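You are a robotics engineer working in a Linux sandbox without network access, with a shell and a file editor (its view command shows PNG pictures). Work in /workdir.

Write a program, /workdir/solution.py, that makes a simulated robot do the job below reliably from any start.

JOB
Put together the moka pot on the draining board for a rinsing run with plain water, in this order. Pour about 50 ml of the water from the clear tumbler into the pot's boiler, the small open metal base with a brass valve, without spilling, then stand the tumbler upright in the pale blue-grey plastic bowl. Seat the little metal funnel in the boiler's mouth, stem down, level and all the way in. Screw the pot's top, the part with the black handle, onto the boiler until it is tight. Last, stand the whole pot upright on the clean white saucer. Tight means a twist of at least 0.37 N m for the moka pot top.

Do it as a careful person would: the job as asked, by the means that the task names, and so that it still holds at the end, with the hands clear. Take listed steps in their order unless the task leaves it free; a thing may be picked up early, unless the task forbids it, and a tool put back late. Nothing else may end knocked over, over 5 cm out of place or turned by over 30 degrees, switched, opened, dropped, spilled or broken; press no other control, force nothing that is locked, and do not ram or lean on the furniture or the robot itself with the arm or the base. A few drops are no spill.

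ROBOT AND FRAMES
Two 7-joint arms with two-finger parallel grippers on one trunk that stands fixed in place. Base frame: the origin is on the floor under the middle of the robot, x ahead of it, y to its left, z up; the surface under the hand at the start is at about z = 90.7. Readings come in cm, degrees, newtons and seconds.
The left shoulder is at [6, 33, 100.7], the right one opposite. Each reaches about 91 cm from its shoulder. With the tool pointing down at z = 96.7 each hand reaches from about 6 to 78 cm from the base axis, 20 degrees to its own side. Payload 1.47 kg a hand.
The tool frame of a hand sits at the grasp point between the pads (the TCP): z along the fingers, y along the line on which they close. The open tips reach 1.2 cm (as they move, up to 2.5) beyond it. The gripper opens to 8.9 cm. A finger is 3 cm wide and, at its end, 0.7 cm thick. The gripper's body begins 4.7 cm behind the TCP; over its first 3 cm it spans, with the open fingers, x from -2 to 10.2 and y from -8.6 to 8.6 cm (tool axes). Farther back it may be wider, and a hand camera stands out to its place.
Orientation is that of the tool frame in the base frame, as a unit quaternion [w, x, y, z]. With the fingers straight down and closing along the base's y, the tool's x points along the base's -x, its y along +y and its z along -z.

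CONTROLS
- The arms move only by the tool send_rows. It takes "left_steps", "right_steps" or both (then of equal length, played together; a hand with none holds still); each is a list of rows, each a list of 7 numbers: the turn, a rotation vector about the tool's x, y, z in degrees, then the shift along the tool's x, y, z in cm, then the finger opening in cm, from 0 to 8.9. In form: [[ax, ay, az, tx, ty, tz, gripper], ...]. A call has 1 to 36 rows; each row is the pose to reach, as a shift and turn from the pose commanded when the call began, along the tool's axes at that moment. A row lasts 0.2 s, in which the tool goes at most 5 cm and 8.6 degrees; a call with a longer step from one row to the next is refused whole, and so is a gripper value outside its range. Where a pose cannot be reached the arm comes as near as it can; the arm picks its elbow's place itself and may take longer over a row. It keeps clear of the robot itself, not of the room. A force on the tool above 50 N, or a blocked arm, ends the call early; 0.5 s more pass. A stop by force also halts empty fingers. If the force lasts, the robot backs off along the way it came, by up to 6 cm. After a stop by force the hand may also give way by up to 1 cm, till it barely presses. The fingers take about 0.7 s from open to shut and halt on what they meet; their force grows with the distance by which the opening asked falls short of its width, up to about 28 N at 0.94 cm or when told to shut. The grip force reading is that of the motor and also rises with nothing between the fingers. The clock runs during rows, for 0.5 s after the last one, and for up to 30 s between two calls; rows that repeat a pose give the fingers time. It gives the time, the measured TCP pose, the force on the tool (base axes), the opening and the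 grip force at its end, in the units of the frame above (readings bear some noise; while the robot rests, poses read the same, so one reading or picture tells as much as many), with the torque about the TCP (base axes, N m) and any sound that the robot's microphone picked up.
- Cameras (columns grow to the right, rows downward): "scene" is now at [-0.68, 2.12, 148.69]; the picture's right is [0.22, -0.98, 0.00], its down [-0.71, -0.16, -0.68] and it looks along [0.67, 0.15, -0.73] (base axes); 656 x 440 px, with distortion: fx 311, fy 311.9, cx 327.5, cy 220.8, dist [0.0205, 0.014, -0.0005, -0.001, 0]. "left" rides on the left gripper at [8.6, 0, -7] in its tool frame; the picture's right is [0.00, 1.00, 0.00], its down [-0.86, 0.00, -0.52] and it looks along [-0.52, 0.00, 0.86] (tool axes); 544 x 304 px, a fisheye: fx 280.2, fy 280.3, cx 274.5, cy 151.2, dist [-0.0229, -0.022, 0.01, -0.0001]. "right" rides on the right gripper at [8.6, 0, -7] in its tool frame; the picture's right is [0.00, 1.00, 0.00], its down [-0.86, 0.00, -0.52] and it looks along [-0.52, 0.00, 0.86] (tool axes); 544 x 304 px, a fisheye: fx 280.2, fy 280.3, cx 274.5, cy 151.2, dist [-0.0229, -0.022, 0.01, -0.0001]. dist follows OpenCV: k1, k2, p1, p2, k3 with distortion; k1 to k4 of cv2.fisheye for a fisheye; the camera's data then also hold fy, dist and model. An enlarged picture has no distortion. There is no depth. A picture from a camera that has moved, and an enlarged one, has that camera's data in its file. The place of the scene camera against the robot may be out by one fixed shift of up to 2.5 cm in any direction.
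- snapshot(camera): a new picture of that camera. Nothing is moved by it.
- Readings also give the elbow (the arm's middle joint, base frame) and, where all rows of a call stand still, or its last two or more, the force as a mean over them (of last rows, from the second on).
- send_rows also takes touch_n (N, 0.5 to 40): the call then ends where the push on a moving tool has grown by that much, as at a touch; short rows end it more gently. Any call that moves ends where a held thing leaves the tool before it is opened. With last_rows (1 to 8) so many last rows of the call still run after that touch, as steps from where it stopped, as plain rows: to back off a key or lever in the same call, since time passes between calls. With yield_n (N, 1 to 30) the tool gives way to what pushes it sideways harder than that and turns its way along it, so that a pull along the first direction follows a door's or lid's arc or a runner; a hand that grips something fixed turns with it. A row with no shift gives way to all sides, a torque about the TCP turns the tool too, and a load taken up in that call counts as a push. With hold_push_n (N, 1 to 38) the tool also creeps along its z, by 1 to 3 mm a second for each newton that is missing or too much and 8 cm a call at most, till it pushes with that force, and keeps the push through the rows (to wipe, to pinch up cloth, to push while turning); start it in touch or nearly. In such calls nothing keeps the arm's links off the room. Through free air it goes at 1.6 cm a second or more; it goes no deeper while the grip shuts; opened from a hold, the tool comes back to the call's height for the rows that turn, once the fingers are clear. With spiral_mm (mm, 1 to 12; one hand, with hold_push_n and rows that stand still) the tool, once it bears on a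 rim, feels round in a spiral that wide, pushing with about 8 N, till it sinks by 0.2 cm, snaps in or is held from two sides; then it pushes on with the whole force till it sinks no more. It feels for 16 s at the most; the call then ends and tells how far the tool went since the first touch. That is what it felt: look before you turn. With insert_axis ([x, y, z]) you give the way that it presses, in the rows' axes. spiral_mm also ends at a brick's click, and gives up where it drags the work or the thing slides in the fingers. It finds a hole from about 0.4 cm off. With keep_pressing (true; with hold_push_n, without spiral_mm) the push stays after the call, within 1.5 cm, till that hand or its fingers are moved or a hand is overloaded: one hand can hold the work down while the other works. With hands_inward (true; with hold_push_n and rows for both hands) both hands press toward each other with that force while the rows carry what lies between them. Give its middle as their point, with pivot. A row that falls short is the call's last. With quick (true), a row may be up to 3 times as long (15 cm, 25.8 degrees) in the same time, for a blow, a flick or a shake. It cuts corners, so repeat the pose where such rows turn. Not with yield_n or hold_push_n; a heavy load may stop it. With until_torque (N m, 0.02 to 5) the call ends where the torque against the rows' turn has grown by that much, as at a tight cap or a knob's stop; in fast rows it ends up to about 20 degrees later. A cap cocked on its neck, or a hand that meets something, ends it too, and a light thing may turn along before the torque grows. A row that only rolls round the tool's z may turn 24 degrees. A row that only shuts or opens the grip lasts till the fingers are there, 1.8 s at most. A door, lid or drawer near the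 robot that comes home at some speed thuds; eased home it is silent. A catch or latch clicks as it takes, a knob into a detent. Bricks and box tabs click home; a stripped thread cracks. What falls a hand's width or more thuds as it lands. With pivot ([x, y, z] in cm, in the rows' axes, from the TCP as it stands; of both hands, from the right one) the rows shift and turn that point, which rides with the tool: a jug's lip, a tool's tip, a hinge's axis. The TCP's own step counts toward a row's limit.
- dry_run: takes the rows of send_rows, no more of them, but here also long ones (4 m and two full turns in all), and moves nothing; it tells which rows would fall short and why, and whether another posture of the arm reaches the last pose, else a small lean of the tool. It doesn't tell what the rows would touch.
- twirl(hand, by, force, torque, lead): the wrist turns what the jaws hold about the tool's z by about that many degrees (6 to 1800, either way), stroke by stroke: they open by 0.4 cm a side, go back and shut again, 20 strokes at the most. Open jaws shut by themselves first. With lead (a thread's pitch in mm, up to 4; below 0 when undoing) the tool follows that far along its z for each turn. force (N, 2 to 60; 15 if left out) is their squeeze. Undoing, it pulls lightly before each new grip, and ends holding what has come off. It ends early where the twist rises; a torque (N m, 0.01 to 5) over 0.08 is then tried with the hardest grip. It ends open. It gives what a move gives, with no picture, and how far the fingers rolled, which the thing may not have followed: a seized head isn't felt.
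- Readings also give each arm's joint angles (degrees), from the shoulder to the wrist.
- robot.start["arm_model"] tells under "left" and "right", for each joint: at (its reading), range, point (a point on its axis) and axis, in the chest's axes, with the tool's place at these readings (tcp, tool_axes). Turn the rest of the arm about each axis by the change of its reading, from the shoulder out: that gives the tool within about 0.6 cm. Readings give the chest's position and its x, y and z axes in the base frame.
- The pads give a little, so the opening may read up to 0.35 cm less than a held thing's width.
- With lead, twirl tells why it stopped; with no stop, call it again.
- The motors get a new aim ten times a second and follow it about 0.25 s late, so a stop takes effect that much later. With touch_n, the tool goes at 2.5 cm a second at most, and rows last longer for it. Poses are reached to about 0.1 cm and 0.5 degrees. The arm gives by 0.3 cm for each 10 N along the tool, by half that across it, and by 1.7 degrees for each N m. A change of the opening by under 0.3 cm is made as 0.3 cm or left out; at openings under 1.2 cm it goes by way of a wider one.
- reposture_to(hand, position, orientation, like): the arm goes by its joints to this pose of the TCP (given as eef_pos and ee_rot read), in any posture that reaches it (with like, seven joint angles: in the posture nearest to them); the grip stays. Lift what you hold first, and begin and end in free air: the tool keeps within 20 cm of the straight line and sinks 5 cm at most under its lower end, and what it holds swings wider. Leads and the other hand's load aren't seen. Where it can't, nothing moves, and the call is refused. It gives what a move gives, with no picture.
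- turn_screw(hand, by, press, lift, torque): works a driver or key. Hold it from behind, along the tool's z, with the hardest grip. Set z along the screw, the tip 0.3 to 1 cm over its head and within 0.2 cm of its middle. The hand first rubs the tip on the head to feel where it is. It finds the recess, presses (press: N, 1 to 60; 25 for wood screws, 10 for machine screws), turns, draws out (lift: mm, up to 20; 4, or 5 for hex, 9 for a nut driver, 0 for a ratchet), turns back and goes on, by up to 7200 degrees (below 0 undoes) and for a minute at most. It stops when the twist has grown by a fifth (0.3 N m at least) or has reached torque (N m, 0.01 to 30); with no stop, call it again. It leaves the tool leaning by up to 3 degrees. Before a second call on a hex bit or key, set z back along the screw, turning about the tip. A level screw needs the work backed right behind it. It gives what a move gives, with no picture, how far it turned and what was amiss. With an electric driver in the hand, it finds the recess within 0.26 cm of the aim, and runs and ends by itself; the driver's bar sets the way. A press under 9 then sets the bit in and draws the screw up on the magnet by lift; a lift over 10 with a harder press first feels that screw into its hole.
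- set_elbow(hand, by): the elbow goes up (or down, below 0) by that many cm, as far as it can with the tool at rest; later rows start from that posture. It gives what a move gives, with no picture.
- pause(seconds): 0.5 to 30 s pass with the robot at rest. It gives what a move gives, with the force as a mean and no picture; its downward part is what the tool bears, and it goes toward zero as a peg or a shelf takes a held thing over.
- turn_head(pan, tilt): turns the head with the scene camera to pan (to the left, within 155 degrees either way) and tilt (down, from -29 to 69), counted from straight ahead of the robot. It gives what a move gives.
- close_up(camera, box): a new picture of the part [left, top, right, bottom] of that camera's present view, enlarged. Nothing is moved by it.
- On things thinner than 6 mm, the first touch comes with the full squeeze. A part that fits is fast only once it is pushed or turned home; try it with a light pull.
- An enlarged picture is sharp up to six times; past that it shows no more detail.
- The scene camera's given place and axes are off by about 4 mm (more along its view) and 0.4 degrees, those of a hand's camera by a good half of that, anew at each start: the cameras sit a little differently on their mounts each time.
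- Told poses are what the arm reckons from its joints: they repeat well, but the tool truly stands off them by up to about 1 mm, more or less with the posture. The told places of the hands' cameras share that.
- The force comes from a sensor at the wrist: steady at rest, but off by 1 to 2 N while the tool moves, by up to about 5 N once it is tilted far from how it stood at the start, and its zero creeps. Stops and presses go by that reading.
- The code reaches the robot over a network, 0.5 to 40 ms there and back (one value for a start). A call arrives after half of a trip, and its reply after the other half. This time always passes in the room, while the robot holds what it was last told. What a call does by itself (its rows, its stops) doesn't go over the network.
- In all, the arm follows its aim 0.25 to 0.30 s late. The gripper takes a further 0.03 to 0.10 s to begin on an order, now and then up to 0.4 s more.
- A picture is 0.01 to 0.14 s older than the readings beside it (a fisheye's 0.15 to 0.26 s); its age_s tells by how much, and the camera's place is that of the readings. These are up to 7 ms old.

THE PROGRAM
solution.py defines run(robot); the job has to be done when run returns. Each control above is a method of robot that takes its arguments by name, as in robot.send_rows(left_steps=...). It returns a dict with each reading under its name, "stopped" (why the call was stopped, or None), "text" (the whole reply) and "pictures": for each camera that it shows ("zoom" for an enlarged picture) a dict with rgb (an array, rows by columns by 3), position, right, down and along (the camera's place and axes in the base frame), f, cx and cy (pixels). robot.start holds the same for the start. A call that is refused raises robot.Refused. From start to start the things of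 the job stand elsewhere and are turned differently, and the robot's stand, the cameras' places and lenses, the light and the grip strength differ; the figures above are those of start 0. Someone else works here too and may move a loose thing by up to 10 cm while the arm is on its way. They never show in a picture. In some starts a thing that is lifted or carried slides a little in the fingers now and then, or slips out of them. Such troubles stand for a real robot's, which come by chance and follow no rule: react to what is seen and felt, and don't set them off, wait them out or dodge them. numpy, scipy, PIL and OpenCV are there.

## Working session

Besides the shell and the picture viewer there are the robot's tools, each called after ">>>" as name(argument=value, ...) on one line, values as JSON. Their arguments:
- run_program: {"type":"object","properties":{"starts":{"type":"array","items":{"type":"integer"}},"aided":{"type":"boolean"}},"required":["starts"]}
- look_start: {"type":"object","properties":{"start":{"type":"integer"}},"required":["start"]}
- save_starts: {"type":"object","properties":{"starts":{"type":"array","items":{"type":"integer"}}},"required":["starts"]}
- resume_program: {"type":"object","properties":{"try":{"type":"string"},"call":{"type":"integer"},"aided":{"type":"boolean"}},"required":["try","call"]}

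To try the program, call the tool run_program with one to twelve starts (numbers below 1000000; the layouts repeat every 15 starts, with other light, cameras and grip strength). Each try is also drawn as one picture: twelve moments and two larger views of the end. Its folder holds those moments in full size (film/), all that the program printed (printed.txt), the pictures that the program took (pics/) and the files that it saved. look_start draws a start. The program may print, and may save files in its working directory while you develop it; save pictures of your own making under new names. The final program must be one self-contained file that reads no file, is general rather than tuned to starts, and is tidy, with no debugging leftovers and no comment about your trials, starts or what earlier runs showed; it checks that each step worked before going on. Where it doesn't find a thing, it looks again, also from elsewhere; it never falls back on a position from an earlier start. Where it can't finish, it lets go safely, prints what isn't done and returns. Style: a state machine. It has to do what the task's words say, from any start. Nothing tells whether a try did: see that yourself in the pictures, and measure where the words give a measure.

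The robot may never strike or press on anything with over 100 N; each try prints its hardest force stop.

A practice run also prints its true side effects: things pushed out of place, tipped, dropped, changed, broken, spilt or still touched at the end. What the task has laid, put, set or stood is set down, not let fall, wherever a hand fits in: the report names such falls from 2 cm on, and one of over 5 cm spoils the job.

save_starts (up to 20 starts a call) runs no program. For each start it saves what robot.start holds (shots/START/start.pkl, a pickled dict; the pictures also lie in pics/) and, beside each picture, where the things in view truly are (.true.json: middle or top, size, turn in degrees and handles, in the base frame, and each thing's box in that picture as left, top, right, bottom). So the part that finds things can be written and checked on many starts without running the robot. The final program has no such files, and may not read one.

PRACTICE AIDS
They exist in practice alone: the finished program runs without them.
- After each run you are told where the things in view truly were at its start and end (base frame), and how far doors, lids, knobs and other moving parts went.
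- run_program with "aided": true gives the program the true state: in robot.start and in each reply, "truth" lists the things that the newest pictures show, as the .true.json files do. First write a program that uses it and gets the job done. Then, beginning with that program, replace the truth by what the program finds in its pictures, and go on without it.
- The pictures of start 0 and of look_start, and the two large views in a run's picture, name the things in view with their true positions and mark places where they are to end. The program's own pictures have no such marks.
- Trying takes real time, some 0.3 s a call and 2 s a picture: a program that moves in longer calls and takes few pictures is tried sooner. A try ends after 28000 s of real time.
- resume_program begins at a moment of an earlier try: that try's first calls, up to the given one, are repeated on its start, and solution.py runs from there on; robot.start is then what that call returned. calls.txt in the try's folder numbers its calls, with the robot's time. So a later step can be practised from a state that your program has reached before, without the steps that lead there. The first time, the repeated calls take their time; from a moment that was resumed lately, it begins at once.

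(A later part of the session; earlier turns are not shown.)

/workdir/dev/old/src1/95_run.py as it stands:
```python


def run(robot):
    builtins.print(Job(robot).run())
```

```bash
cd /workdir/dev; cat src/10_motion.py
```

```text
import math
from contextlib import suppress
from dataclasses import dataclass, replace

import cv2
import numpy as np
from scipy.optimize import brentq, least_squares
from scipy.spatial.transform import Rotation

UP = np.array([0.0, 0.0, 1.0])
WIDE = 8.9

# Radius and height of each thing. The base is the boiler with the funnel in it, the pot is the base with the top on.
SIZE = {'tumbler': (3.96, 9.2), 'bowl': (7.4, 7.6), 'saucer': (7.5, 2.0), 'boiler': (3.7, 5.5),
        'funnel': (2.35, 5.1), 'base': (3.7, 5.7), 'top': (4.0, 10.25), 'pot': (4.0, 14.8)}

# How high a thing's foot is over that of what it sits in or on.
TUMBLER_SEAT, FUNNEL_SEAT, TOP_SEAT, POT_SEAT = 0.3, 0.6, 4.55, 0.7


class Trouble(Exception):
    """A step did not work out; the state machine decides how to go on."""


# ---------------------------------------------------------------- geometry

def heading(degrees):
    return np.array([math.cos(math.radians(degrees)), math.sin(math.radians(degrees)), 0.0])


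def bearing(vector):
    return math.degrees(math.atan2(vector[1], vector[0]))


def wrap(degrees):
    return (degrees + 180.0) % 360.0 - 180.0


def spin(vector_degrees):
    return Rotation.from_rotvec(np.radians(vector_degrees)).as_matrix()


def apart(a, b):
    return math.hypot(a[0] - b[0], a[1] - b[1])


def best(options):
    """The option with the highest merit out of (merit, option) pairs, or None."""
    return max(options, key=lambda pair: pair[0])[1] if options else None


def on_board(place):
    """The point of the draining board under a place; the board falls slightly toward the sink on the left."""
    return np.array([place[0], place[1], 90.57 - 0.0075 * place[1]])


FLIP = np.diag([1.0, -1.0, -1.0])


@dataclass(frozen=True)
class Pose:
    """A tool pose: its x heads to psi, its fingers lean that way by pitch and to the left by side."""
    at: np.ndarray
    psi: float
    pitch: float = 0.0
    side: float = 0.0

    @classmethod
    def of(cls, at, axes, near):
        _, _, z, w = Rotation.from_matrix(axes @ FLIP).as_quat()
        psi = near + wrap(math.degrees(2 * math.atan2(z, w)) - near)
        swing = Rotation.from_matrix(spin(-psi * UP) @ axes @ FLIP).as_rotvec(degrees=True)
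        return cls(np.array(at, float), psi, -swing[1], swing[0])

    @property
    def axes(self):
        return spin(self.psi * UP) @ spin([self.side, -self.pitch, 0.0]) @ FLIP

    def shifted(self, by):
        return replace(self, at=self.at + by)

    def raised_to(self, z):
        return self.shifted(max(0.0, z - self.at[2]) * UP)

    def placing(self, point, where):
        """The pose of this attitude that brings a point of the tool frame to a place."""
        return replace(self, at=where - self.axes @ point)

    def toward(self, other, share):
        return Pose(*(a + (b - a) * share for a, b in zip(vars(self).values(), vars(other).values())))


def steps(start, goals, stride, turn=7.5, eased=False):
    """Poses from start through the goals, at most stride cm and turn degrees apart."""
    poses = []
    for goal in goals:
        angle = math.hypot(goal.psi - start.psi, goal.pitch - start.pitch, goal.side - start.side)
        count = max(np.linalg.norm(goal.at - start.at) / stride, angle / turn)
        count = max(1, math.ceil(count * (math.pi / 2 if eased else 1)))
        shares = np.arange(1, count + 1) / count
        if eased:
            shares = (1 - np.cos(math.pi * shares)) / 2
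        poses += [start.toward(goal, share) for share in shares]
        start = goal
    return poses


@dataclass
class Thing:
    """Where a thing stands: the middle of its foot and, for the pot's top, its handle's heading."""
    name: str
    foot: np.ndarray
    handle: float = None

    def columns(self):
        """Upright cylinders (x, y, radius, top z) that hold the thing."""
        radius, height = SIZE[self.name]
        columns = [(*self.foot[:2], radius, self.foot[2] + height)]
        if self.handle is not None:
            columns.append((*(self.foot + 5.2 * heading(self.handle))[:2], 1.2, self.foot[2] + height - 2.9))
        return columns


@dataclass
class Load:
    """A held thing: its foot and its upward axis in the tool frame, and its handle's heading from the hand's."""
    name: str
    foot: np.ndarray
    axis: np.ndarray
    width: float
    handle: float = None

    @property
    def upright(self):
        """The hand's pitch at which the thing is upright."""
        return math.degrees(math.atan2(self.axis[0], -self.axis[2]))

    def standing(self, foot, psi):
        """The hand's pose in which the thing stands upright at foot."""
        return Pose(foot, psi, self.upright).placing(self.foot, foot)

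    def carried(self, pose):
        """Where the thing is with the hand in this pose."""
        return Thing(self.name, pose.at + pose.axes @ self.foot, None if self.handle is None else pose.psi + self.handle)

    def balls(self):
        radius, height = SIZE[self.name]
        radius += 2.3 * (self.name in ('top', 'pot'))
        across = np.cross(self.axis, [0.0, 1.0, 0.0])
        ring = [radius * (math.cos(a) * across + math.sin(a) * np.cross(self.axis, across))
                for a in np.linspace(0, 2 * math.pi, 12, endpoint=False)]
        return [(*(self.foot + self.axis * h + r), 0.0) for h in (0, height / 2, height) for r in ring]


def hand_balls(opening):
    """Balls (x, y, z, radius) in the tool frame that hold the hand, its camera and the wrist."""
    balls = [(0.35, 0, -7.1, 2.5), (0, 0, -15, 5.0), (0, 0, -20, 5.0), (-4.2, 0, -9.0, 1.9),
             (-4.2, 0, -10.8, 1.9), (9.05, 0, -8, 2.3), (5.5, 0, -11, 1.8), (-7.6, 0, -24.7, 5.2)]
    for side in (-1, 1):
        finger = side * (opening / 2 + 0.35)
        balls += [(x, finger, z, 0.6) for x in (-1.0, 1.0) for z in (-0.6, 1.3)]
        balls += [(0, side * (opening / 2 + 1.2), -3, 1.5), (0, side * (opening / 4 + 4.6), -6, 1.6),
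                  (0.35, side * 3, -7.1, 2.5), (0, side * 2, -10.5, 3.3), (-5.4, side * 5.4, -24.7, 5.2)]
    return balls


def clearance(poses, balls, things):
    """The least gap between balls that ride on the tool through these poses and the things."""
    columns = np.array([column for thing in things for column in thing.columns()])
    if not len(columns):
        return 99.0
    balls = np.array(balls, float)
    points = np.stack([pose.at + balls[:, :3] @ pose.axes.T for pose in poses])[:, :, None]
    beside = np.linalg.norm(points[..., :2] - columns[:, :2], axis=-1) - columns[:, 2]
    above = points[..., 2] - columns[:, 3]
    gap = np.hypot(np.maximum(beside, 0), np.maximum(above, 0)) + np.minimum(np.maximum(beside, above), 0)
    return float((gap - balls[:, 3, None]).min())


# ---------------------------------------------------------------- arms

class Link:
    """Passes calls to the robot and keeps its newest readings."""

    def __init__(self, robot):
        self.robot = robot
        self.readings = robot.start

    def __call__(self, control, **arguments):
        try:
            reply = getattr(self.robot, control)(**arguments)
        except self.robot.Refused as refusal:
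            raise Trouble(f'{control} was refused: {refusal}') from refusal
        if 'left_eef_pos' in reply:
            self.readings = reply
        return reply


class Arm:
    WRIST_BACK, WRIST_OFF = 24.7, 7.6
    LONGEST, SHORTEST = 64.0, 22.0
    ROLL = 162.0

    def __init__(self, link, side):
        self.link, self.side = link, side
        self.sign = 1 if side == 'left' else -1
        start = link.readings
        self.shoulder = (np.array(start['chest position'])
                         + np.array(start['arm_model'][side]['point'][0]) @ np.array(start['chest axes']))
        self.asked = WIDE
        self.load = None

    def reading(self, name):
        return self.link.readings[f'{self.side}_{name}']

    @property
    def pose(self):
        at, (w, x, y, z) = self.reading('eef_pos'), self.reading('ee_rot')
        near = self.outward(at) + self.sign * self.reading('joint angles')[6]
        return Pose.of(at, Rotation.from_quat([x, y, z, w]).as_matrix(), near)

    def outward(self, at):
        return bearing(np.asarray(at) - self.shoulder)

    def balls(self, opening=None):
        return hand_balls(opening or self.reading('opening')) + (self.load.balls() if self.load else [])

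    def stretch(self, pose):
        """How far the wrist has to be from the shoulder."""
        along = pose.axes[:, 2]
        way = pose.at - self.WRIST_BACK * along - self.shoulder
        axial = way @ along
        return math.hypot(axial, np.linalg.norm(way - axial * along) - self.WRIST_OFF)

    def reaches(self, *poses):
        return all(self.SHORTEST <= self.stretch(pose) <= self.LONGEST
                   and abs(pose.psi - self.outward(pose.at)) <= self.ROLL + 1 for pose in poses)

    def leaned(self, pose):
        """The pose, leaning outward as far as it must to come within reach."""
        axis = np.cross(heading(self.outward(pose.at)), UP)

        def lean(degrees):
            return Pose.of(pose.at, spin(degrees * axis) @ pose.axes, pose.psi)

        if self.stretch(pose) <= self.LONGEST:
            return pose
        if self.stretch(lean(35)) > self.LONGEST:
            return lean(35)
        return lean(brentq(lambda degrees: self.stretch(lean(degrees)) - self.LONGEST, 0, 35, xtol=0.01))

    def rows(self, poses):
        start = self.pose
        back = start.axes.T
        return [[*Rotation.from_matrix(back @ pose.axes).as_rotvec(degrees=True).tolist(),
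                 *(back @ (pose.at - start.at)).tolist(), self.asked] for pose in poses]

    def send(self, rows, **options):
        """Plays rows; returns why they were stopped, or None."""
        stopped = self.link('send_rows', **{self.side + '_steps': rows}, **options)['stopped']
        if self.has_lost_load():
            raise Trouble(f'the {self.load.name} slipped out of the fingers')
        return stopped

    def has_lost_load(self):
        return self.load is not None and self.reading('opening') < self.load.width - 1.5

    def follow(self, poses, **options):
        for first in range(0, len(poses), 36):
            stopped = self.send(self.rows(poses[first:first + 36]), **options)
            if stopped:
                return stopped
        return None

    def route(self, goals, stride, eased=False):
        """Steps through the goals that lean where they must and keep within a row's limits."""
        start = self.pose
        turn = 5.0 if eased else 7.5
        return steps(start, [self.leaned(pose) for pose in steps(start, goals, stride, turn, eased)], 4.8, 8.3)

    def move(self, *goals, stride=4.0, eased=False):
        """Goes through free air to the last goal and makes sure that it has arrived."""
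        goal = self.leaned(goals[-1])
        stopped = self.follow(self.route(goals, stride, eased))
        for _ in range(2):
            now = self.pose
            off = np.linalg.norm(now.at - goal.at)
            if stopped or off > 3:
                break
            if off < 0.08 and math.hypot(now.psi - goal.psi, now.pitch - goal.pitch, now.side - goal.side) < 0.45:
                return
            stopped = self.follow(steps(now, [goal], 1.0))
        if stopped or np.linalg.norm(self.pose.at - goal.at) > 0.5:
            raise Trouble(f'the {self.side} hand did not get where it was going ({stopped or "out of reach"})')

    def roll_to(self, psi, turn=20.0):
        """Turns the hand, which points down, about its own axis."""
        by = self.pose.psi - psi
        stopped = self.send([[0, 0, float(roll), 0, 0, 0, self.asked]
                             for roll in np.linspace(0, by, math.ceil(abs(by) / turn) + 2)[1:]])
        if stopped:
            raise Trouble(f'the {self.side} hand could not turn ({stopped})')

    def feel(self, goal, stride, touch):
        """Goes toward the goal till it touches something; returns how far short it stayed."""
        stopped = self.follow(self.route([goal], stride), touch_n=touch)
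        return float(np.linalg.norm(self.pose.at - goal.at)) if stopped else 0.0

    def grip(self, opening):
        """Sets the fingers and returns the opening that they came to."""
        self.asked = float(opening)
        self.send([[0, 0, 0, 0, 0, 0, self.asked]] * 3)
        return self.reading('opening')

    def force(self, seconds=0.5):
        """The mean force on the tool, at rest."""
        return np.array(self.link('pause', seconds=seconds)[f'{self.side}_mean force'], float)

    def borne(self):
        return -self.force(1.0)[2]

    def take_up(self, thing):
        """Notes a thing that stands between the fingers as held."""
        pose = self.pose
        foot = pose.axes.T @ (thing.foot - pose.at)
        foot[1] = 0.0
        handle = None if thing.handle is None else wrap(thing.handle - pose.psi)
        self.load = Load(thing.name, foot, pose.axes.T @ UP, self.reading('opening'), handle)
```

```bash
cd /workdir/dev; sed -n 1,420p src/40_job.py
```

```text
# ---------------------------------------------------------------- planning and handling

@dataclass(frozen=True)
class Hold:
    """How a thing is taken: the TCP's height over its foot, and the openings before, asked and expected."""
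    height: float
    before: float
    asked: float
    width: float


FROM_ABOVE = {'boiler': Hold(6.9, 7.2, 4.3, 4.95), 'base': Hold(6.9, 7.2, 4.3, 4.95),
              'funnel': Hold(6.9, 7.0, 0.0, 4.55), 'tumbler': Hold(7.8, WIDE, 0.0, 7.85),
              'top': Hold(6.0, WIDE, 0.0, 6.95), 'pot': Hold(6.0 + TOP_SEAT, WIDE, 0.0, 6.95)}
FROM_SIDE = Hold(3.6, WIDE, 0.0, 7.45)
SIDE_PITCH, SIDE_SHORT = 60.0, 1.5
CLUTTER_X = 71.0


class Hands:
    """Both arms, what they know of the things on the board, and the moves that all steps share."""

    def __init__(self, robot):
        self.link = Link(robot)
        self.left, self.right = self.arms = Arm(self.link, 'left'), Arm(self.link, 'right')
        self.eyes = Eyes(self.link)
        self.things = {}

    def holder(self, name):
        return next((arm for arm in self.arms if arm.load and arm.load.name == name), None)

    def besides(self, *names):
        return [thing for name, thing in self.things.items() if name not in names and not self.holder(name)]

    # ---- choosing poses

    def merit(self, arm, poses, balls, *ignored):
        """How good poses are: None if out of reach or too tight, else the more room the better."""
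        if not arm.reaches(*poses):
            return None
        room = clearance(poses, balls, self.besides(*ignored))
        if room < 0.4:
            return None
        balls = np.array(balls)
        depth = max((pose.at[0] + balls[:, :3] @ pose.axes[0] + balls[:, 3]).max() for pose in poses)
        return min(room, 3.0) - 0.4 * max(0.0, depth - CLUTTER_X)

    def grasp_from_above(self, arm, thing, pitch=0.0):
        hold = FROM_ABOVE[thing.name]
        at = thing.foot + hold.height * UP
        outward = arm.outward(at)
        if thing.handle is None:
            headings = np.arange(-150, 151, 15) + outward
        else:
            headings = [outward + wrap(thing.handle + turn - outward) for turn in (180, 0, 144, 216, 36, -36)]
        under = [other.name for other in self.besides() if apart(other.foot, thing.foot) < 2.0]
        options = []
        for psi in headings:
            grasp = Pose(at, psi, pitch)
            merit = self.merit(arm, [grasp], hand_balls(hold.before), thing.name, *under)
            if merit is not None:
                spout_ahead = thing.handle is not None and abs(wrap(psi - thing.handle)) > 170
                options.append((merit + spout_ahead - abs(psi - outward) / 200, grasp))
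        return best(options)

    @staticmethod
    def side_grasp(thing, psi):
        return Pose(thing.foot + FROM_SIDE.height * UP - SIDE_SHORT * heading(psi), psi, SIDE_PITCH)

    @staticmethod
    def before_side(grasp):
        return grasp.shifted(-8.0 * heading(grasp.psi) + 4.0 * UP)

    def grasp_from_side(self, thing):
        options = []
        for psi in range(-130, 91, 5):
            grasp = self.side_grasp(thing, psi)
            way = [self.before_side(grasp), *steps(self.before_side(grasp), [grasp], 2.0)]
            merit = self.merit(self.left, way, hand_balls(WIDE), thing.name)
            if merit is not None:
                options.append((merit - abs(psi + 60) / 60, grasp))
        return best(options)

    def placement(self, arm, foot, *ignored):
        """The best pose in which the arm stands its load upright at foot, or None."""
        options = []
        for psi in np.arange(-150, 151, 15) + arm.outward(foot):
            pose = arm.load.standing(foot, psi)
            merit = self.merit(arm, [pose], arm.balls(WIDE), *ignored)
            if merit is not None:
                options.append((merit - abs(psi - arm.pose.psi) / 200, pose))
        return best(options)

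    def free_spot(self, name, liked, fits):
        """A roomy place between the things, near the liked one, at which the named thing fits its purpose."""
        thing = self.things[name]
        feet = np.array([other.foot[:2] for other in self.things.values()], np.float32)
        hull, spots = cv2.convexHull(feet), []
        for x in np.arange(feet[:, 0].min(), feet[:, 0].max() + 1, 1.0):
            for y in np.arange(feet[:, 1].min(), feet[:, 1].max() + 1, 1.0):
                if cv2.pointPolygonTest(hull, (float(x), float(y)), True) > -2.0:
                    foot = on_board([x, y])
                    room = clearance([Pose(foot, 0.0)], [(0, 0, 0, SIZE[name][0])], self.besides(name))
                    if room > 2.0:
                        spots.append((min(room, 6.0) - apart(foot, liked) / 4, foot))
        for _, foot in sorted(spots, key=lambda spot: -spot[0]):
            if fits(replace(thing, foot=foot)):
                return foot
        return None

    # ---- moving about

    def travel(self, arm, goal):
        """Goes to the goal, as high as the things in between ask for."""
        start, balls, things = arm.pose, arm.balls(), self.besides()
        for z in np.arange(min(start.at[2], goal.at[2]), 135.0):
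            ends = start.raised_to(z), goal.raised_to(z)
            way = [arm.leaned(pose) for pose in [ends[0], *steps(ends[0], ends[1:], 2.0)]]
            if clearance(way, balls, things) >= (1.2 if arm.load else 2.0):
                break
        arm.move(*ends, goal, stride=2.5 if arm.load else 4.5, eased=arm.load is not None)

    def park(self, arm):
        at = np.array([34.0, arm.sign * 48.0, 114.0] if arm.load else [30.0, arm.sign * 50.0, 122.0])
        if apart(arm.pose.at, at) > 1.0:
            self.travel(arm, Pose(at, -arm.sign * 10.0, arm.load.upright if arm.load else 0.0))

    def claim(self, arm):
        """Sends the other hand out of the way."""
        self.park(self.left if arm is self.right else self.right)

    # ---- looking

    @staticmethod
    def viewpoint(thing, psi):
        """A pose over a thing from which the hand's camera sees it past the fingers."""
        radius, height = SIZE[thing.name]
        return Pose(thing.foot + (height + 4.0 + 1.5 * radius) * UP - 3.5 * heading(psi), psi)

    def study(self, arm, name, view=None):
        """Measures a thing from the pose view(thing), and follows it if it has been moved; returns that pose."""
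        self.claim(arm)
        for _ in range(4):
            known = self.things[name]
            pose = view(known) if view else self.viewpoint(known, arm.outward(known.foot))
            if pose is None:
                raise Trouble(f'the {arm.side} hand cannot get at the {name}')
            self.travel(arm, pose)
            seen = self.eyes.measure(arm, known, self.besides(name))
            if seen is None:
                raise Trouble(f'the {name} is not where it was')
            self.things[name] = seen
            if apart(seen.foot, known.foot) < 1.2:
                return pose
        raise Trouble(f'the {name} is seen at ever new places')

    def confirm(self, arm, name, slack=0.7):
        if not self.eyes.still_there(arm, self.things[name], self.besides(name), slack):
            raise Trouble(f'the {name} has been moved')

    # ---- taking and putting

    def close_on(self, arm, thing, grasp, hold):
        """Feels its way to the grasp, shuts the fingers on the thing and lifts it just off its place."""
        self.confirm(arm, thing.name)
        if arm.feel(grasp, 0.5, 4.0) > 0.3:
            raise Trouble(f'the hand touched something on its way to the {thing.name}')
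        arm.move(grasp)
        self.eyes.debug(arm, 'at grasp')  #D
        width = arm.grip(hold.asked)
        if abs(width - hold.width) > 0.35:
            arm.grip(hold.before)
            raise Trouble(f'the fingers met {width:.1f} cm, not the {thing.name}')
        arm.take_up(thing)
        arm.move(arm.pose.shifted(1.5 * UP), stride=0.6, eased=True)
        self.eyes.debug(arm, 'lifted')  #D

    def take(self, arm, name, pitch=0.0):
        """Picks a thing up from above."""
        def view(thing):
            grasp = self.grasp_from_above(arm, thing, pitch)
            return grasp and self.viewpoint(thing, grasp.psi)

        hold = FROM_ABOVE[name]
        arm.grip(hold.before)
        psi = self.study(arm, name, view).psi
        thing = self.things[name]
        if thing.handle is not None:
            psi += wrap(10 * (thing.handle - psi)) / 10
        grasp = Pose(thing.foot + hold.height * UP, psi, pitch)
        arm.move(grasp.shifted(4.5 * UP), stride=2.5)
        self.close_on(arm, thing, grasp, hold)

    def lower(self, arm, pose):
        """Lowers the load till it rests, which has to be about where the pose has it."""
        arm.move(pose.shifted(1.8 * UP), stride=1.5, eased=True)
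        self.eyes.debug(arm, 'lowering')  #D
        touched = arm.feel(pose.shifted(-1.0 * UP), 0.12, 2.0)
        note('lower', arm.load.name, arm.pose.at[2] - pose.at[2])  #D
        if not touched:
            raise Trouble(f'the {arm.load.name} met nothing to stand on')

    def let_go(self, arm, foot):
        """Opens the fingers and notes that the load now stands at foot."""
        load, arm.load = arm.load, None
        self.things[load.name] = replace(load.carried(arm.pose), foot=foot)
        arm.grip(FROM_ABOVE[load.name].before)

    def draw_back(self, arm):
        """Takes an open hand off what it has stood down."""
        pose = arm.pose
        if pose.pitch > 45:
            arm.move(self.before_side(pose), self.before_side(pose).shifted(6.0 * UP), stride=1.5)
        else:
            arm.move(pose.shifted(7.0 * UP), stride=2.0)

    def put(self, arm, foot, psi):
        """Stands the load down at foot and takes the hand off it."""
        pose = arm.load.standing(foot, psi)
        self.travel(arm, pose.shifted(2.0 * UP))
        self.lower(arm, pose)
        self.let_go(arm, foot)
        self.draw_back(arm)

    def shift(self, name, liked, fits):
        """Stands a thing at a free place that suits better, with a free hand that reaches both."""
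        for pitch in (0.0, 12.0, 24.0):
            for arm in self.arms:
                if arm.load or not self.grasp_from_above(arm, self.things[name], pitch):
                    continue
                foot = self.free_spot(name, liked, lambda moved: fits(moved) and self.grasp_from_above(arm, moved, pitch))
                if foot is not None:
                    note('SHIFT', name, arm.side, pitch, self.things[name].foot, foot)  #D
                    self.take(arm, name, pitch)
                    self.put(arm, foot, (self.placement(arm, foot) or arm.pose).psi)
                    return
        raise Trouble(f'the {name} cannot be stood where the hands can work on it')

    def set_aside(self, arm):
        """Stands the load down on the board, near where it was taken."""
        name = arm.load.name
        foot = self.free_spot(name, self.things[name].foot, lambda moved: self.placement(arm, moved.foot))
        if foot is None:
            raise Trouble(f'there is no free place for the {name}')
        self.put(arm, foot, self.placement(arm, foot).psi)


# ---------------------------------------------------------------- the job

WANTED_ML = 50.0
TWIST = 0.52

STEPS = {'calibrate': 'finding the things', 'clear_way': 'pouring 50 ml of water into the boiler',
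         'stow_tumbler': 'standing the tumbler in the bowl', 'take_funnel': 'seating the funnel',
         'take_top': 'screwing the top on', 'tighten': 'tightening the top', 'serve': 'standing the pot on the saucer'}

# The places (x, y to the hand's side, z) and pitches from which the board is looked over, in turn.
LOOKOUTS = [(37.0, 17.0, 130.0, 46.0), (44.0, 24.0, 126.0, 36.0), (36.0, 14.0, 122.0, 52.0)]


class Job(Hands):
    """The state machine: each state does one thing, checks it and returns the next state."""

    def __init__(self, robot):
        super().__init__(robot)
        self.step = 'calibrate'
        self.troubles = []
        self.full, self.lag, self.pours = None, 2.0, 0

    def run(self, state='look_round'):
        while state:
            note('==', state, self.link.readings['time_s'])  #D
            if state in STEPS and state != self.step:
                self.step, self.troubles = state, []
            try:
                state = getattr(self, state)()
            except Trouble as trouble:
                note('TROUBLE', trouble)  #D
                self.eyes.debug(None, 'trouble')  #D
                self.troubles.append(str(trouble))
                state = 'recover' if len(self.troubles) < 3 else 'give_up'

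    def recover(self):
        """Gets the hands clear of whatever they were at."""
        for arm in self.arms:
            if arm.has_lost_load():
                thing, arm.load = arm.load.carried(arm.pose), None
                self.things[thing.name] = replace(thing, foot=on_board(thing.foot))
            if arm.load:
                pose = arm.pose.raised_to(min(arm.pose.at[2] + 8.0, 112.0))
                arm.move(pose, Pose(pose.at, pose.psi, arm.load.upright), stride=1.5, eased=True)
            elif arm.pose.at[2] < 112.0:
                arm.grip(max(arm.reading('opening'), 7.0))
                self.draw_back(arm)
            self.park(arm)
        return 'look_round'

    def give_up(self):
        """Stands down what is held, gets the hands clear and tells what is left to do."""
        for arm in self.arms:
            with suppress(Trouble):
                if arm.load and not arm.has_lost_load():
                    self.set_aside(arm)
                self.park(arm)
        left = list(STEPS.values())[list(STEPS).index(self.step):]
        print(f'Stopped because {self.troubles[-1]}. Not done: {"; ".join(left)}.')

    def look_round(self):
        x, y, z, pitch = LOOKOUTS[max(0, len(self.troubles) - bool(self.things)) % len(LOOKOUTS)]
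        free = [arm for arm in self.arms if arm.load is None]
        views = []
        for arm in self.arms:
            looker = arm if arm in free else free[0]
            self.travel(looker, Pose(np.array([x, arm.sign * y, z]), 0.0, pitch))
            views.append(self.eyes.overview(looker))
        names = [thing.name for thing in self.besides() if thing.foot[2] < on_board(thing.foot)[2] + 0.2]
        if self.step == 'calibrate':
            names = ['bowl', 'saucer', 'tumbler', 'top', 'boiler', 'funnel']
        self.things.update(self.eyes.survey(views, names, self.things))
        missing = [name for name in names if name not in self.things]
        if missing:
            raise Trouble(f'the {" and the ".join(missing)} could not be found')
        return self.step

    def calibrate(self):
        for arm in (self.right, self.left):
            self.claim(arm)
            funnel, sightings = self.things['funnel'], []
            for turn in (-90, 90):
                self.travel(arm, self.viewpoint(funnel, arm.outward(funnel.foot) + turn))
                sightings.append(self.eyes.sight(arm, funnel, self.besides('funnel')))
            if None in sightings:
                raise Trouble('the funnel is not where it was')
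            self.eyes.calibrate(arm, sightings)
        return 'clear_way'

    # ---- the water

    def workable(self, boiler):
        """Whether both hands can work on the boiler there, with room for the top's handle to go round."""
        above = boiler.foot + 15.0 * UP
        return (all(arm.reaches(Pose(above, arm.outward(above))) for arm in self.arms)
                and apart(boiler.foot, self.things['bowl'].foot) > 15.0)

    def make_workable(self, name):
        if not self.workable(self.things[name]):
            self.shift(name, (43.0, 5.0), self.workable)

    def clear_way(self):
        self.make_workable('boiler')
        self.study(self.right if self.left.load else self.left, 'boiler')
        if not self.workable(self.things['boiler']):
            raise Trouble('the boiler stands out of reach')
        return 'pour' if self.left.load else 'take_tumbler'

    def take_tumbler(self):
        arm = self.left
        arm.grip(WIDE)
        self.study(arm, 'tumbler')
        if self.grasp_from_side(self.things['tumbler']) is None:
            self.shift('tumbler', (45.0, 25.0), self.grasp_from_side)
            self.study(arm, 'tumbler')
        tumbler = self.things['tumbler']
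        grasp = self.grasp_from_side(tumbler)
        if grasp is None:
            raise Trouble('there is no room to take the tumbler from the side')
        self.travel(arm, self.before_side(grasp).shifted(6.0 * UP))
        arm.move(self.before_side(grasp), stride=2.5)
        self.close_on(arm, tumbler, grasp, FROM_SIDE)
        return 'pour'

    def pouring(self, psi, tilt):
        """The pose that tilts the held tumbler with its lip just over the middle of the boiler's mouth."""
        load, (radius, height) = self.left.load, SIZE['tumbler']
        lip = load.foot + height * load.axis + radius * np.cross(load.axis, [0.0, 1.0, 0.0])
        over = 0.5 + 2.5 / math.tan(math.radians(max(tilt, 15) + 3))
        where = self.things['boiler'].foot + (SIZE['boiler'][1] + over) * UP + 0.2 * heading(psi)
        return Pose(where, psi, load.upright - tilt).placing(lip, where)

    def pouring_heading(self, first, last):
        options = []
        for psi in range(-130, 61, 10):
            poses = [self.pouring(psi, tilt) for tilt in np.linspace(first, last, 4)]
            poses.append(self.pouring(psi, 0).raised_to(poses[0].at[2] + 8))
            merit = self.merit(self.left, poses, self.left.balls(), 'boiler')
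            if merit is not None:
                options.append((merit - abs(psi + 60) / 60, psi))
        if not options:
            raise Trouble('there is no room to pour')
        return best(options)

    def pour(self):
        """Tips the tumbler once, as far as should leave the right amount, while the right hand watches the boiler."""
        arm = self.left
        water = self.eyes.held_tumbler(arm)
        self.full = self.full or water
        if self.full - water > WANTED_ML - 5.0:
            return 'stow_tumbler'
        if self.pours == 4:
            raise Trouble('the water does not run')
        first = tilt_keeping(water) - 8.0
        last = min(tilt_keeping(self.full - WANTED_ML) + self.lag, 88.0)
        psi = self.pouring_heading(first, last)
        self.travel(self.right, Pose(self.things['boiler'].foot + 27.0 * heading(-100) + 25.0 * UP, -100.0, -12.0))
        ready = self.pouring(psi, first).shifted(3.0 * UP)
        upright = self.pouring(psi, 0).raised_to(ready.at[2] + 4.0)
        self.travel(arm, upright)
        arm.move(ready, self.pouring(psi, first), stride=1.5, eased=True)
        self.eyes.debug(arm, 'ready')  #D
        self.confirm(self.right, 'boiler', 0.9)
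        tilts = [*np.linspace(first, last, 21)[1:], *[last] * 10, *np.linspace(last, first, 7)[1:]]
        self.pours += 1
        stopped = arm.follow([self.pouring(psi, tilt) for tilt in tilts])
        self.eyes.debug(arm, 'poured')  #D
        arm.move(ready, upright, stride=1.5, eased=True)
        water = self.eyes.held_tumbler(arm)
        if not stopped:
            self.lag = float(np.clip(last - tilt_keeping(water), 0.0, self.lag + 6.0))
```

```bash
cd /workdir/dev; sed -n 420,640p src/40_job.py; cat src/95_run.py; cat src/90_aided.py
```

```text
            self.lag = float(np.clip(last - tilt_keeping(water), 0.0, self.lag + 6.0))
        note('POUR', psi, 'full %.1f first %.1f last %.1f poured %.1f lag %.1f' % (self.full, first, last, self.full - water, self.lag), stopped)  #D
        return 'pour'

    def stow_tumbler(self):
        """Changes to a grip from above, which fits into the bowl, and stands the tumbler in it."""
        def view(bowl):
            pose = self.placement(arm, bowl.foot + TUMBLER_SEAT * UP, 'bowl')
            return pose and pose.shifted(9.5 * UP)

        arm = self.left
        self.claim(arm)
        if arm.load and arm.load.upright > 45:
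            tumbler = self.things['tumbler']
            grasp = self.grasp_from_side(tumbler)
            self.put(arm, tumbler.foot, grasp.psi) if grasp else self.set_aside(arm)
        if arm.load is None:
            self.study(arm, 'bowl')
            self.take(arm, 'tumbler', pitch=15.0)
        psi = self.study(arm, 'bowl', view).psi
        foot = self.things['bowl'].foot + TUMBLER_SEAT * UP
        self.lower(arm, arm.load.standing(foot, psi))
        self.let_go(arm, foot)
        self.draw_back(arm)
        self.study(arm, 'tumbler')
        bowl = self.eyes.measure(arm, self.things['bowl'], [])
        if bowl is None or apart(bowl.foot, self.things['tumbler'].foot) > 2.5:
            raise Trouble('the tumbler does not stand in the bowl')
        return 'take_funnel'

    # ---- the funnel

    def take_funnel(self):
        self.make_workable('boiler')
        if not self.holder('funnel'):
            arms = [arm for arm in (self.right, self.left) if self.grasp_from_above(arm, self.things['funnel'])]
            if not arms:
                raise Trouble('no hand can get at the funnel')
            self.take(arms[0], 'funnel')
        return 'seat_funnel'

    def feel_for_mouth(self, arm, seat):
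        """Pokes the held funnel at the likeliest places till its cup sinks into the boiler's mouth."""
        places = np.array([[x, y, 0.0] for x in np.linspace(-0.4, 0.4, 41) for y in np.linspace(-0.4, 0.4, 41)])
        belief = -0.5 * (places ** 2).sum(1) / 0.15 ** 2
        height = 2.4
        for _ in range(16):
            aim = seat.shifted(places[belief.argmax()])
            arm.follow([arm.pose.raised_to(seat.at[2] + height), aim.shifted(height * UP)])
            free = arm.force()
            arm.feel(aim.shifted(0.9 * UP), 0.06, 1.2)
            height = arm.pose.at[2] - seat.at[2]
            note('  poke', aim.at - seat.at, arm.pose.at - seat.at)  #D
            if height > 1.15:
                arm.send([[0, 0, 0, 0, 0, 0, arm.asked]] * 5, hold_push_n=2.0)
                note('     press', arm.pose.at - seat.at, arm.reading('mean force') - free)  #D
            if arm.pose.at[2] - seat.at[2] < max(1.15, height - 0.2):
                return
            push = (arm.reading('mean force') - free) * [1, 1, 0]
            ways = (seat.at + places - arm.pose.at) * [1, 1, 0]
            lengths = np.linalg.norm(ways, axis=1) + 1e-6
            belief += ways @ push / lengths * 2.5 / max(1.0, np.linalg.norm(push) / 0.6)
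            belief -= 3.0 * np.exp(-(lengths / 0.08) ** 4)
            height += 0.3
        raise Trouble("the funnel does not go into the boiler's mouth")

    def seat_funnel(self):
        def view(boiler):
            pose = self.placement(arm, boiler.foot + FUNNEL_SEAT * UP, 'boiler')
            return pose and pose.shifted(7.5 * UP - 3.5 * heading(pose.psi))

        arm = self.holder('funnel')
        psi = self.study(arm, 'boiler', view).psi
        foot = self.things['boiler'].foot
        seat = arm.load.standing(foot + FUNNEL_SEAT * UP, psi)
        arm.move(seat.shifted(6.0 * UP), seat.shifted(3.0 * UP), stride=1.5)
        self.eyes.debug(arm, 'over mouth')  #D
        self.feel_for_mouth(arm, seat)
        touched = arm.feel(replace(arm.pose, at=np.array([*arm.pose.at[:2], seat.at[2] - 0.1])), 0.08, 2.0)
        note('funnel down', arm.pose.at - seat.at)  #D
        if not touched:
            raise Trouble('the funnel did not meet the boiler')
        self.let_go(arm, foot + FUNNEL_SEAT * UP)
        self.things['base'] = Thing('base', foot)
        del self.things['funnel'], self.things['boiler']
        self.step, self.troubles = 'take_top', []
        self.study(arm, 'base', lambda base: self.viewpoint(base, psi))
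        arm.grip(3.4)
        flange = Pose(self.things['base'].foot + 8.15 * UP, psi)
        arm.move(flange.shifted(2.0 * UP), stride=2.0)
        arm.feel(flange.shifted(-0.6 * UP), 0.1, 4.0)
        note('flange', arm.pose.at - flange.at)  #D
        self.draw_back(arm)
        self.eyes.debug(arm, 'pressed')  #D
        return 'take_top'

    # ---- the top

    def take_top(self):
        arm = self.right
        self.make_workable('base')
        if arm.load is None:
            if not self.grasp_from_above(arm, self.things['top']):
                self.shift('top', (52.0, -8.0), lambda moved: self.grasp_from_above(arm, moved))
            self.take(arm, 'top')
        return 'set_top'

    def set_top(self):
        def view(base):
            psi = arm.outward(base.foot) + arm.ROLL
            return arm.load.standing(base.foot + (TOP_SEAT + 5.5) * UP - 4.5 * heading(psi), psi)

        arm = self.right
        psi = self.study(arm, 'base', view).psi
        seat = arm.load.standing(self.things['base'].foot + TOP_SEAT * UP, psi)
        arm.move(seat.shifted(3.0 * UP), stride=2.0, eased=True)
        self.eyes.debug(arm, 'over base')  #D
        self.empty = arm.borne()
        touched = arm.feel(seat.shifted(-0.3 * UP), 0.12, 3.0)
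        note('top short', arm.pose.at - seat.at)  #D
        if not touched:
            raise Trouble('the top did not meet the boiler')
        return 'run_thread'

    def regrip_top(self):
        """Lets the top stand on the boiler and takes it again with the wrist turned back; returns that turn."""
        arm, load = self.right, self.right.load
        back = max(turn for turn in (324, 288, 252, 216) if abs(wrap(2 * (load.handle - turn))) < 90)
        top = replace(load.carried(arm.pose), foot=np.array([*arm.pose.at[:2], self.things['base'].foot[2] + TOP_SEAT]))
        grasp = Pose(top.foot + FROM_ABOVE['top'].height * UP, arm.pose.psi + back)
        self.let_go(arm, top.foot)
        arm.move(Pose(grasp.at + 4.0 * UP, arm.pose.psi), stride=2.0)
        arm.roll_to(grasp.psi)
        if arm.feel(grasp, 0.5, 4.0) > 0.3:
            raise Trouble('the hand touched something on its way down to the top')
        note('regrip', arm.grip(0.0))  #D
        arm.grip(0.0)
        arm.take_up(top)
        return back

    def run_thread(self):
        """Turns the top down till the boiler turns along, and lifts the pot to see that it holds together."""
        arm, turn = self.right, 324
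        for stroke in range(3):
            if stroke:
                turn = self.regrip_top()
            free = arm.reading('torque')[2]
            for part in range(3):  #D
                stopped = arm.send([[0, 0, turn * k / 36, 0, 0, 0, arm.asked] for k in range(1, 13)], hold_push_n=12.0, until_torque=0.35, keep_pressing=True)  #D
                note('stroke', stroke, stopped, arm.pose.at - self.things['base'].foot, arm.reading('torque')[2] - free, arm.reading('contact_force'))  #D
            self.eyes.debug(arm, 'stroke')  #D
        pose, top = arm.pose, arm.load.carried(arm.pose)
        arm.move(Pose(pose.at + 3.0 * UP, pose.psi), stride=0.8, eased=True)
        note('boiler weight', arm.borne() - self.empty)  #D
        if arm.borne() - self.empty < 0.7:
            raise Trouble('the thread did not catch')
        arm.load = replace(arm.load, name='pot', foot=arm.load.foot - TOP_SEAT * arm.load.axis)
        self.things['pot'] = Thing('pot', on_board(top.foot), top.handle)
        del self.things['top'], self.things['base']
        return 'tighten'

    def tighten(self):
        """Holds the pot up by its top and twists it against the left hand, which takes the boiler from the side."""
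        arm, helper = self.right, self.left
        if arm.load is None:
            self.take(arm, 'pot')
        self.claim(arm)
        foot, psi = on_board([46.0, -3.0]) + 18.0 * UP, -55.0
        self.travel(arm, arm.load.standing(foot, arm.pose.psi))
        start = next(turn for turn in np.arange(arm.ROLL, -arm.ROLL, -5) + arm.outward(foot)
                     if 45 <= (psi + 180 - turn - arm.load.handle) % 360 <= 200)
        arm.roll_to(start, 12.0)
        self.eyes.debug(arm, 'pot up')  #D
        hold = Pose(foot + 1.3 * UP - 0.8 * heading(psi), psi, 90.0)
        helper.grip(WIDE)
        self.travel(helper, hold.shifted(-11.0 * heading(psi)))
        self.eyes.debug(helper, 'pot side')  #D
        if helper.feel(hold, 0.5, 4.0) > 0.3:
            raise Trouble('the left hand touched something on its way to the boiler')
        slack = arm.reading('torque')[2] - helper.reading('torque')[2]
        width = helper.grip(0.0)
        twist = 0.0
        log = []  #D
        while twist < TWIST and start - arm.pose.psi < 100:
            turn = float(np.clip((TWIST - twist) / 0.055, 3.0, 8.0))
            arm.send([[0, 0, turn * k / 2, 0, 0, 0, arm.asked] for k in (1, 2)])
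            twist = (arm.reading('torque')[2] - helper.reading('torque')[2] - slack) / 2
            log.append('%d:%.2f' % (start - arm.pose.psi, twist))  #D
        note('TWIST', width, *log)  #D
        helper.grip(WIDE)
        helper.move(hold.shifted(-11.0 * heading(psi)), stride=2.5)
        self.eyes.debug(helper, 'pot side')  #D
        self.park(helper)
        if twist < TWIST:
            raise Trouble('the top is still loose')
        return 'serve'

    def serve(self):
        def view(saucer):
            pose = self.placement(arm, saucer.foot + POT_SEAT * UP, 'saucer')
            return pose and pose.shifted(5.0 * UP + 12.0 * heading(pose.psi + 90) * np.sign(math.cos(math.radians(pose.psi))))

        arm = self.right
        if arm.load is None:
            self.take(arm, 'pot')
        psi = self.study(arm, 'saucer', view).psi
        foot = self.things['saucer'].foot + POT_SEAT * UP
        pose = arm.load.standing(foot, psi)
        self.travel(arm, pose.shifted(3.0 * UP))
        self.lower(arm, pose)
        self.let_go(arm, foot)
        self.draw_back(arm)
        self.study(arm, 'pot', lambda pot: self.viewpoint(pot, psi).shifted(3.0 * UP + 2.5 * heading(psi)))
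        self.confirm(arm, 'saucer', 1.2)
        if apart(self.things['saucer'].foot, self.things['pot'].foot) > 1.5:
            raise Trouble('the pot does not stand in the middle of the saucer')
        self.park(arm)
        return None


def run(robot):
    job = Job(robot)
    STATE['job'] = job  #D
    job.run()


import json, builtins
def note(*a):
    f_ = lambda x: ('%.2f' % x) if isinstance(x, (float, np.floating)) else '[' + ' '.join('%.2f' % v for v in np.ravel(x)) + ']' if isinstance(x, (np.ndarray, list, tuple)) and not isinstance(x, str) else str(x)
    with open('notes.txt', 'a') as f: builtins.print(*map(f_, a), file=f)
_call = Link.__call__
LOG, STATE = [], {'tag': '', 'truth': None, 'n': 0}
def _logged(self, control, **k):
    r = _call(self, control, **k); STATE['n'] += 1
    sound = [l for l in r['text'].split('\n') if 'sound' in l or 'hear' in l]
    if sound or (r.get('stopped') and 'by as much as was asked' not in r['stopped']): note('   !', r.get('time_s'), control, (r.get('stopped') or '')[:150], *sound)
    with open('calls.jsonl', 'a') as f: f.write(json.dumps(dict(c=control, n=STATE['n'], o={a: b for a, b in k.items() if 'steps' not in a}, **{a: b for a, b in r.items() if a not in ('pictures', 'truth', 'arm_model', 'text')})) + '\n')
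    if control in ('snapshot', 'close_up'):
        side = k['camera']; R = self.readings; arm = {a.side: a for a in STATE['job'].arms}.get(side)
        if control == 'snapshot': STATE['truth'] = r.get('truth')
        LOG.append(dict(tag=STATE['tag'], kind=control, n=STATE['n'], side=side, at=R.get(side + '_eef_pos'), rot=R.get(side + '_ee_rot'), opening=R.get(side + '_opening'), time=R['time_s'],
                        truth=r.get('truth') if control == 'snapshot' else None, known=STATE.get('known'), err=arm and STATE['job'].eyes.errors[side].tolist(),
                        load=arm and arm.load and [arm.load.name, arm.load.foot.tolist(), arm.load.axis.tolist(), arm.load.handle]))
        json.dump(LOG, open('log.json', 'w'))
    return r
Link.__call__ = _logged
TRUE = {'tumbler': 'tumbler', 'bowl': 'small plastic bowl', 'boiler': 'moka pot boiler', 'funnel': 'moka pot funnel',
        'top': 'moka pot top', 'saucer': 'saucer'}
def true_thing(truth, name):
    if name in ('base', 'pot'):
        t = true_thing(truth, {'base': 'boiler', 'pot': 'top'}[name])
        return t and Thing(name, t.foot - TOP_SEAT * UP * (name == 'pot'), t.handle)
    T = {t['name']: t for t in truth or []}
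    if name == 'bowl' and 'suds bowl' in T: return Thing(name, np.array(T['suds bowl']['top']) - .3 * UP)
    if name == 'top' and TRUE[name] not in T and 'moka pot lid' in T: return Thing(name, np.array(T['moka pot lid']['centre']) - 7.7 * UP, -90.)
    if TRUE[name] not in T: return None
    t = T[TRUE[name]]; c = np.array(t['centre'], float)
    c[2] = (c[2] + sum(t['foot_top_z']) / 2) / 2 - {'top': 3.47}.get(name, SIZE[name][1] / 2)
    if name == 'top':
        c -= 1.3 * heading(t['yaw'])
        if 'moka pot lid' in T: c[:2] = (c[:2] + T['moka pot lid']['centre'][:2]) / 2
        return Thing(name, c, t['yaw'])
    return Thing(name, c)
def _wrap_eyes():
    E = dict(vars(Eyes))
    def tagged(name, tag):
        def f(s, arm, *a):
            STATE['tag'] = tag + (' ' + a[0].name if a else ''); STATE['known'] = a and a[0].foot.tolist()
            r = E[name](s, arm, *a)
            if a:
                t = true_thing(STATE['truth'], a[0].name)
                if t and apart(t.foot, a[0].foot) > 1.5: note('   MOVED', t.name, a[0].foot, t.foot, 'hand', arm.side, arm.reading('eef_pos'), 't', s.link.readings['time_s'])
                if name == 'measure': note('MEASURE', a[0].name, arm.side, r and t and r.foot - t.foot, r and t and r.handle and wrap(r.handle - t.handle), 'FAILED' if r is None else '')
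                if name == 'still_there' and not r: note('NOT THERE', a[0].name, t and t.foot - a[0].foot)
            return r
        setattr(Eyes, name, f)
    tagged('overview', 'survey'); tagged('still_there', 'confirm'); tagged('measure', 'measure'); tagged('sight', 'sight'); tagged('held_tumbler', 'water')
    def debug(s, arm, tag):
        STATE['tag'] = tag
        if arm is None:
            for c in ('left', 'right', 'scene'): s.link('snapshot', camera=c)
            return
        truth = s.link('snapshot', camera=arm.side).get('truth')
        if not arm.load or not truth: return
        n = {'pot': 'top', 'base': 'boiler'}.get(arm.load.name, arm.load.name); t = true_thing(truth, n)
        tt = [x for x in truth if x['name'] == TRUE[n]]
        if not tt: note('   held not listed', n); return
        pose = arm.pose; h = {'top': 3.47}.get(n, SIZE[n][1] / 2)
        c = pose.axes.T @ (t.foot + h * UP - pose.at); e = arm.load.foot + arm.load.axis * (h + 4.55 * (arm.load.name == 'pot'))
        note('HAND', tag, n, c - e, 'tilt', tt[0]['tilt'], 'expected', round(math.degrees(math.acos(min(1, (pose.axes @ arm.load.axis)[2])))), 'w', arm.reading('opening'), 't', s.link.readings['time_s'], 'call', STATE['n'])
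    Eyes.debug = debug
_wrap_eyes()
```

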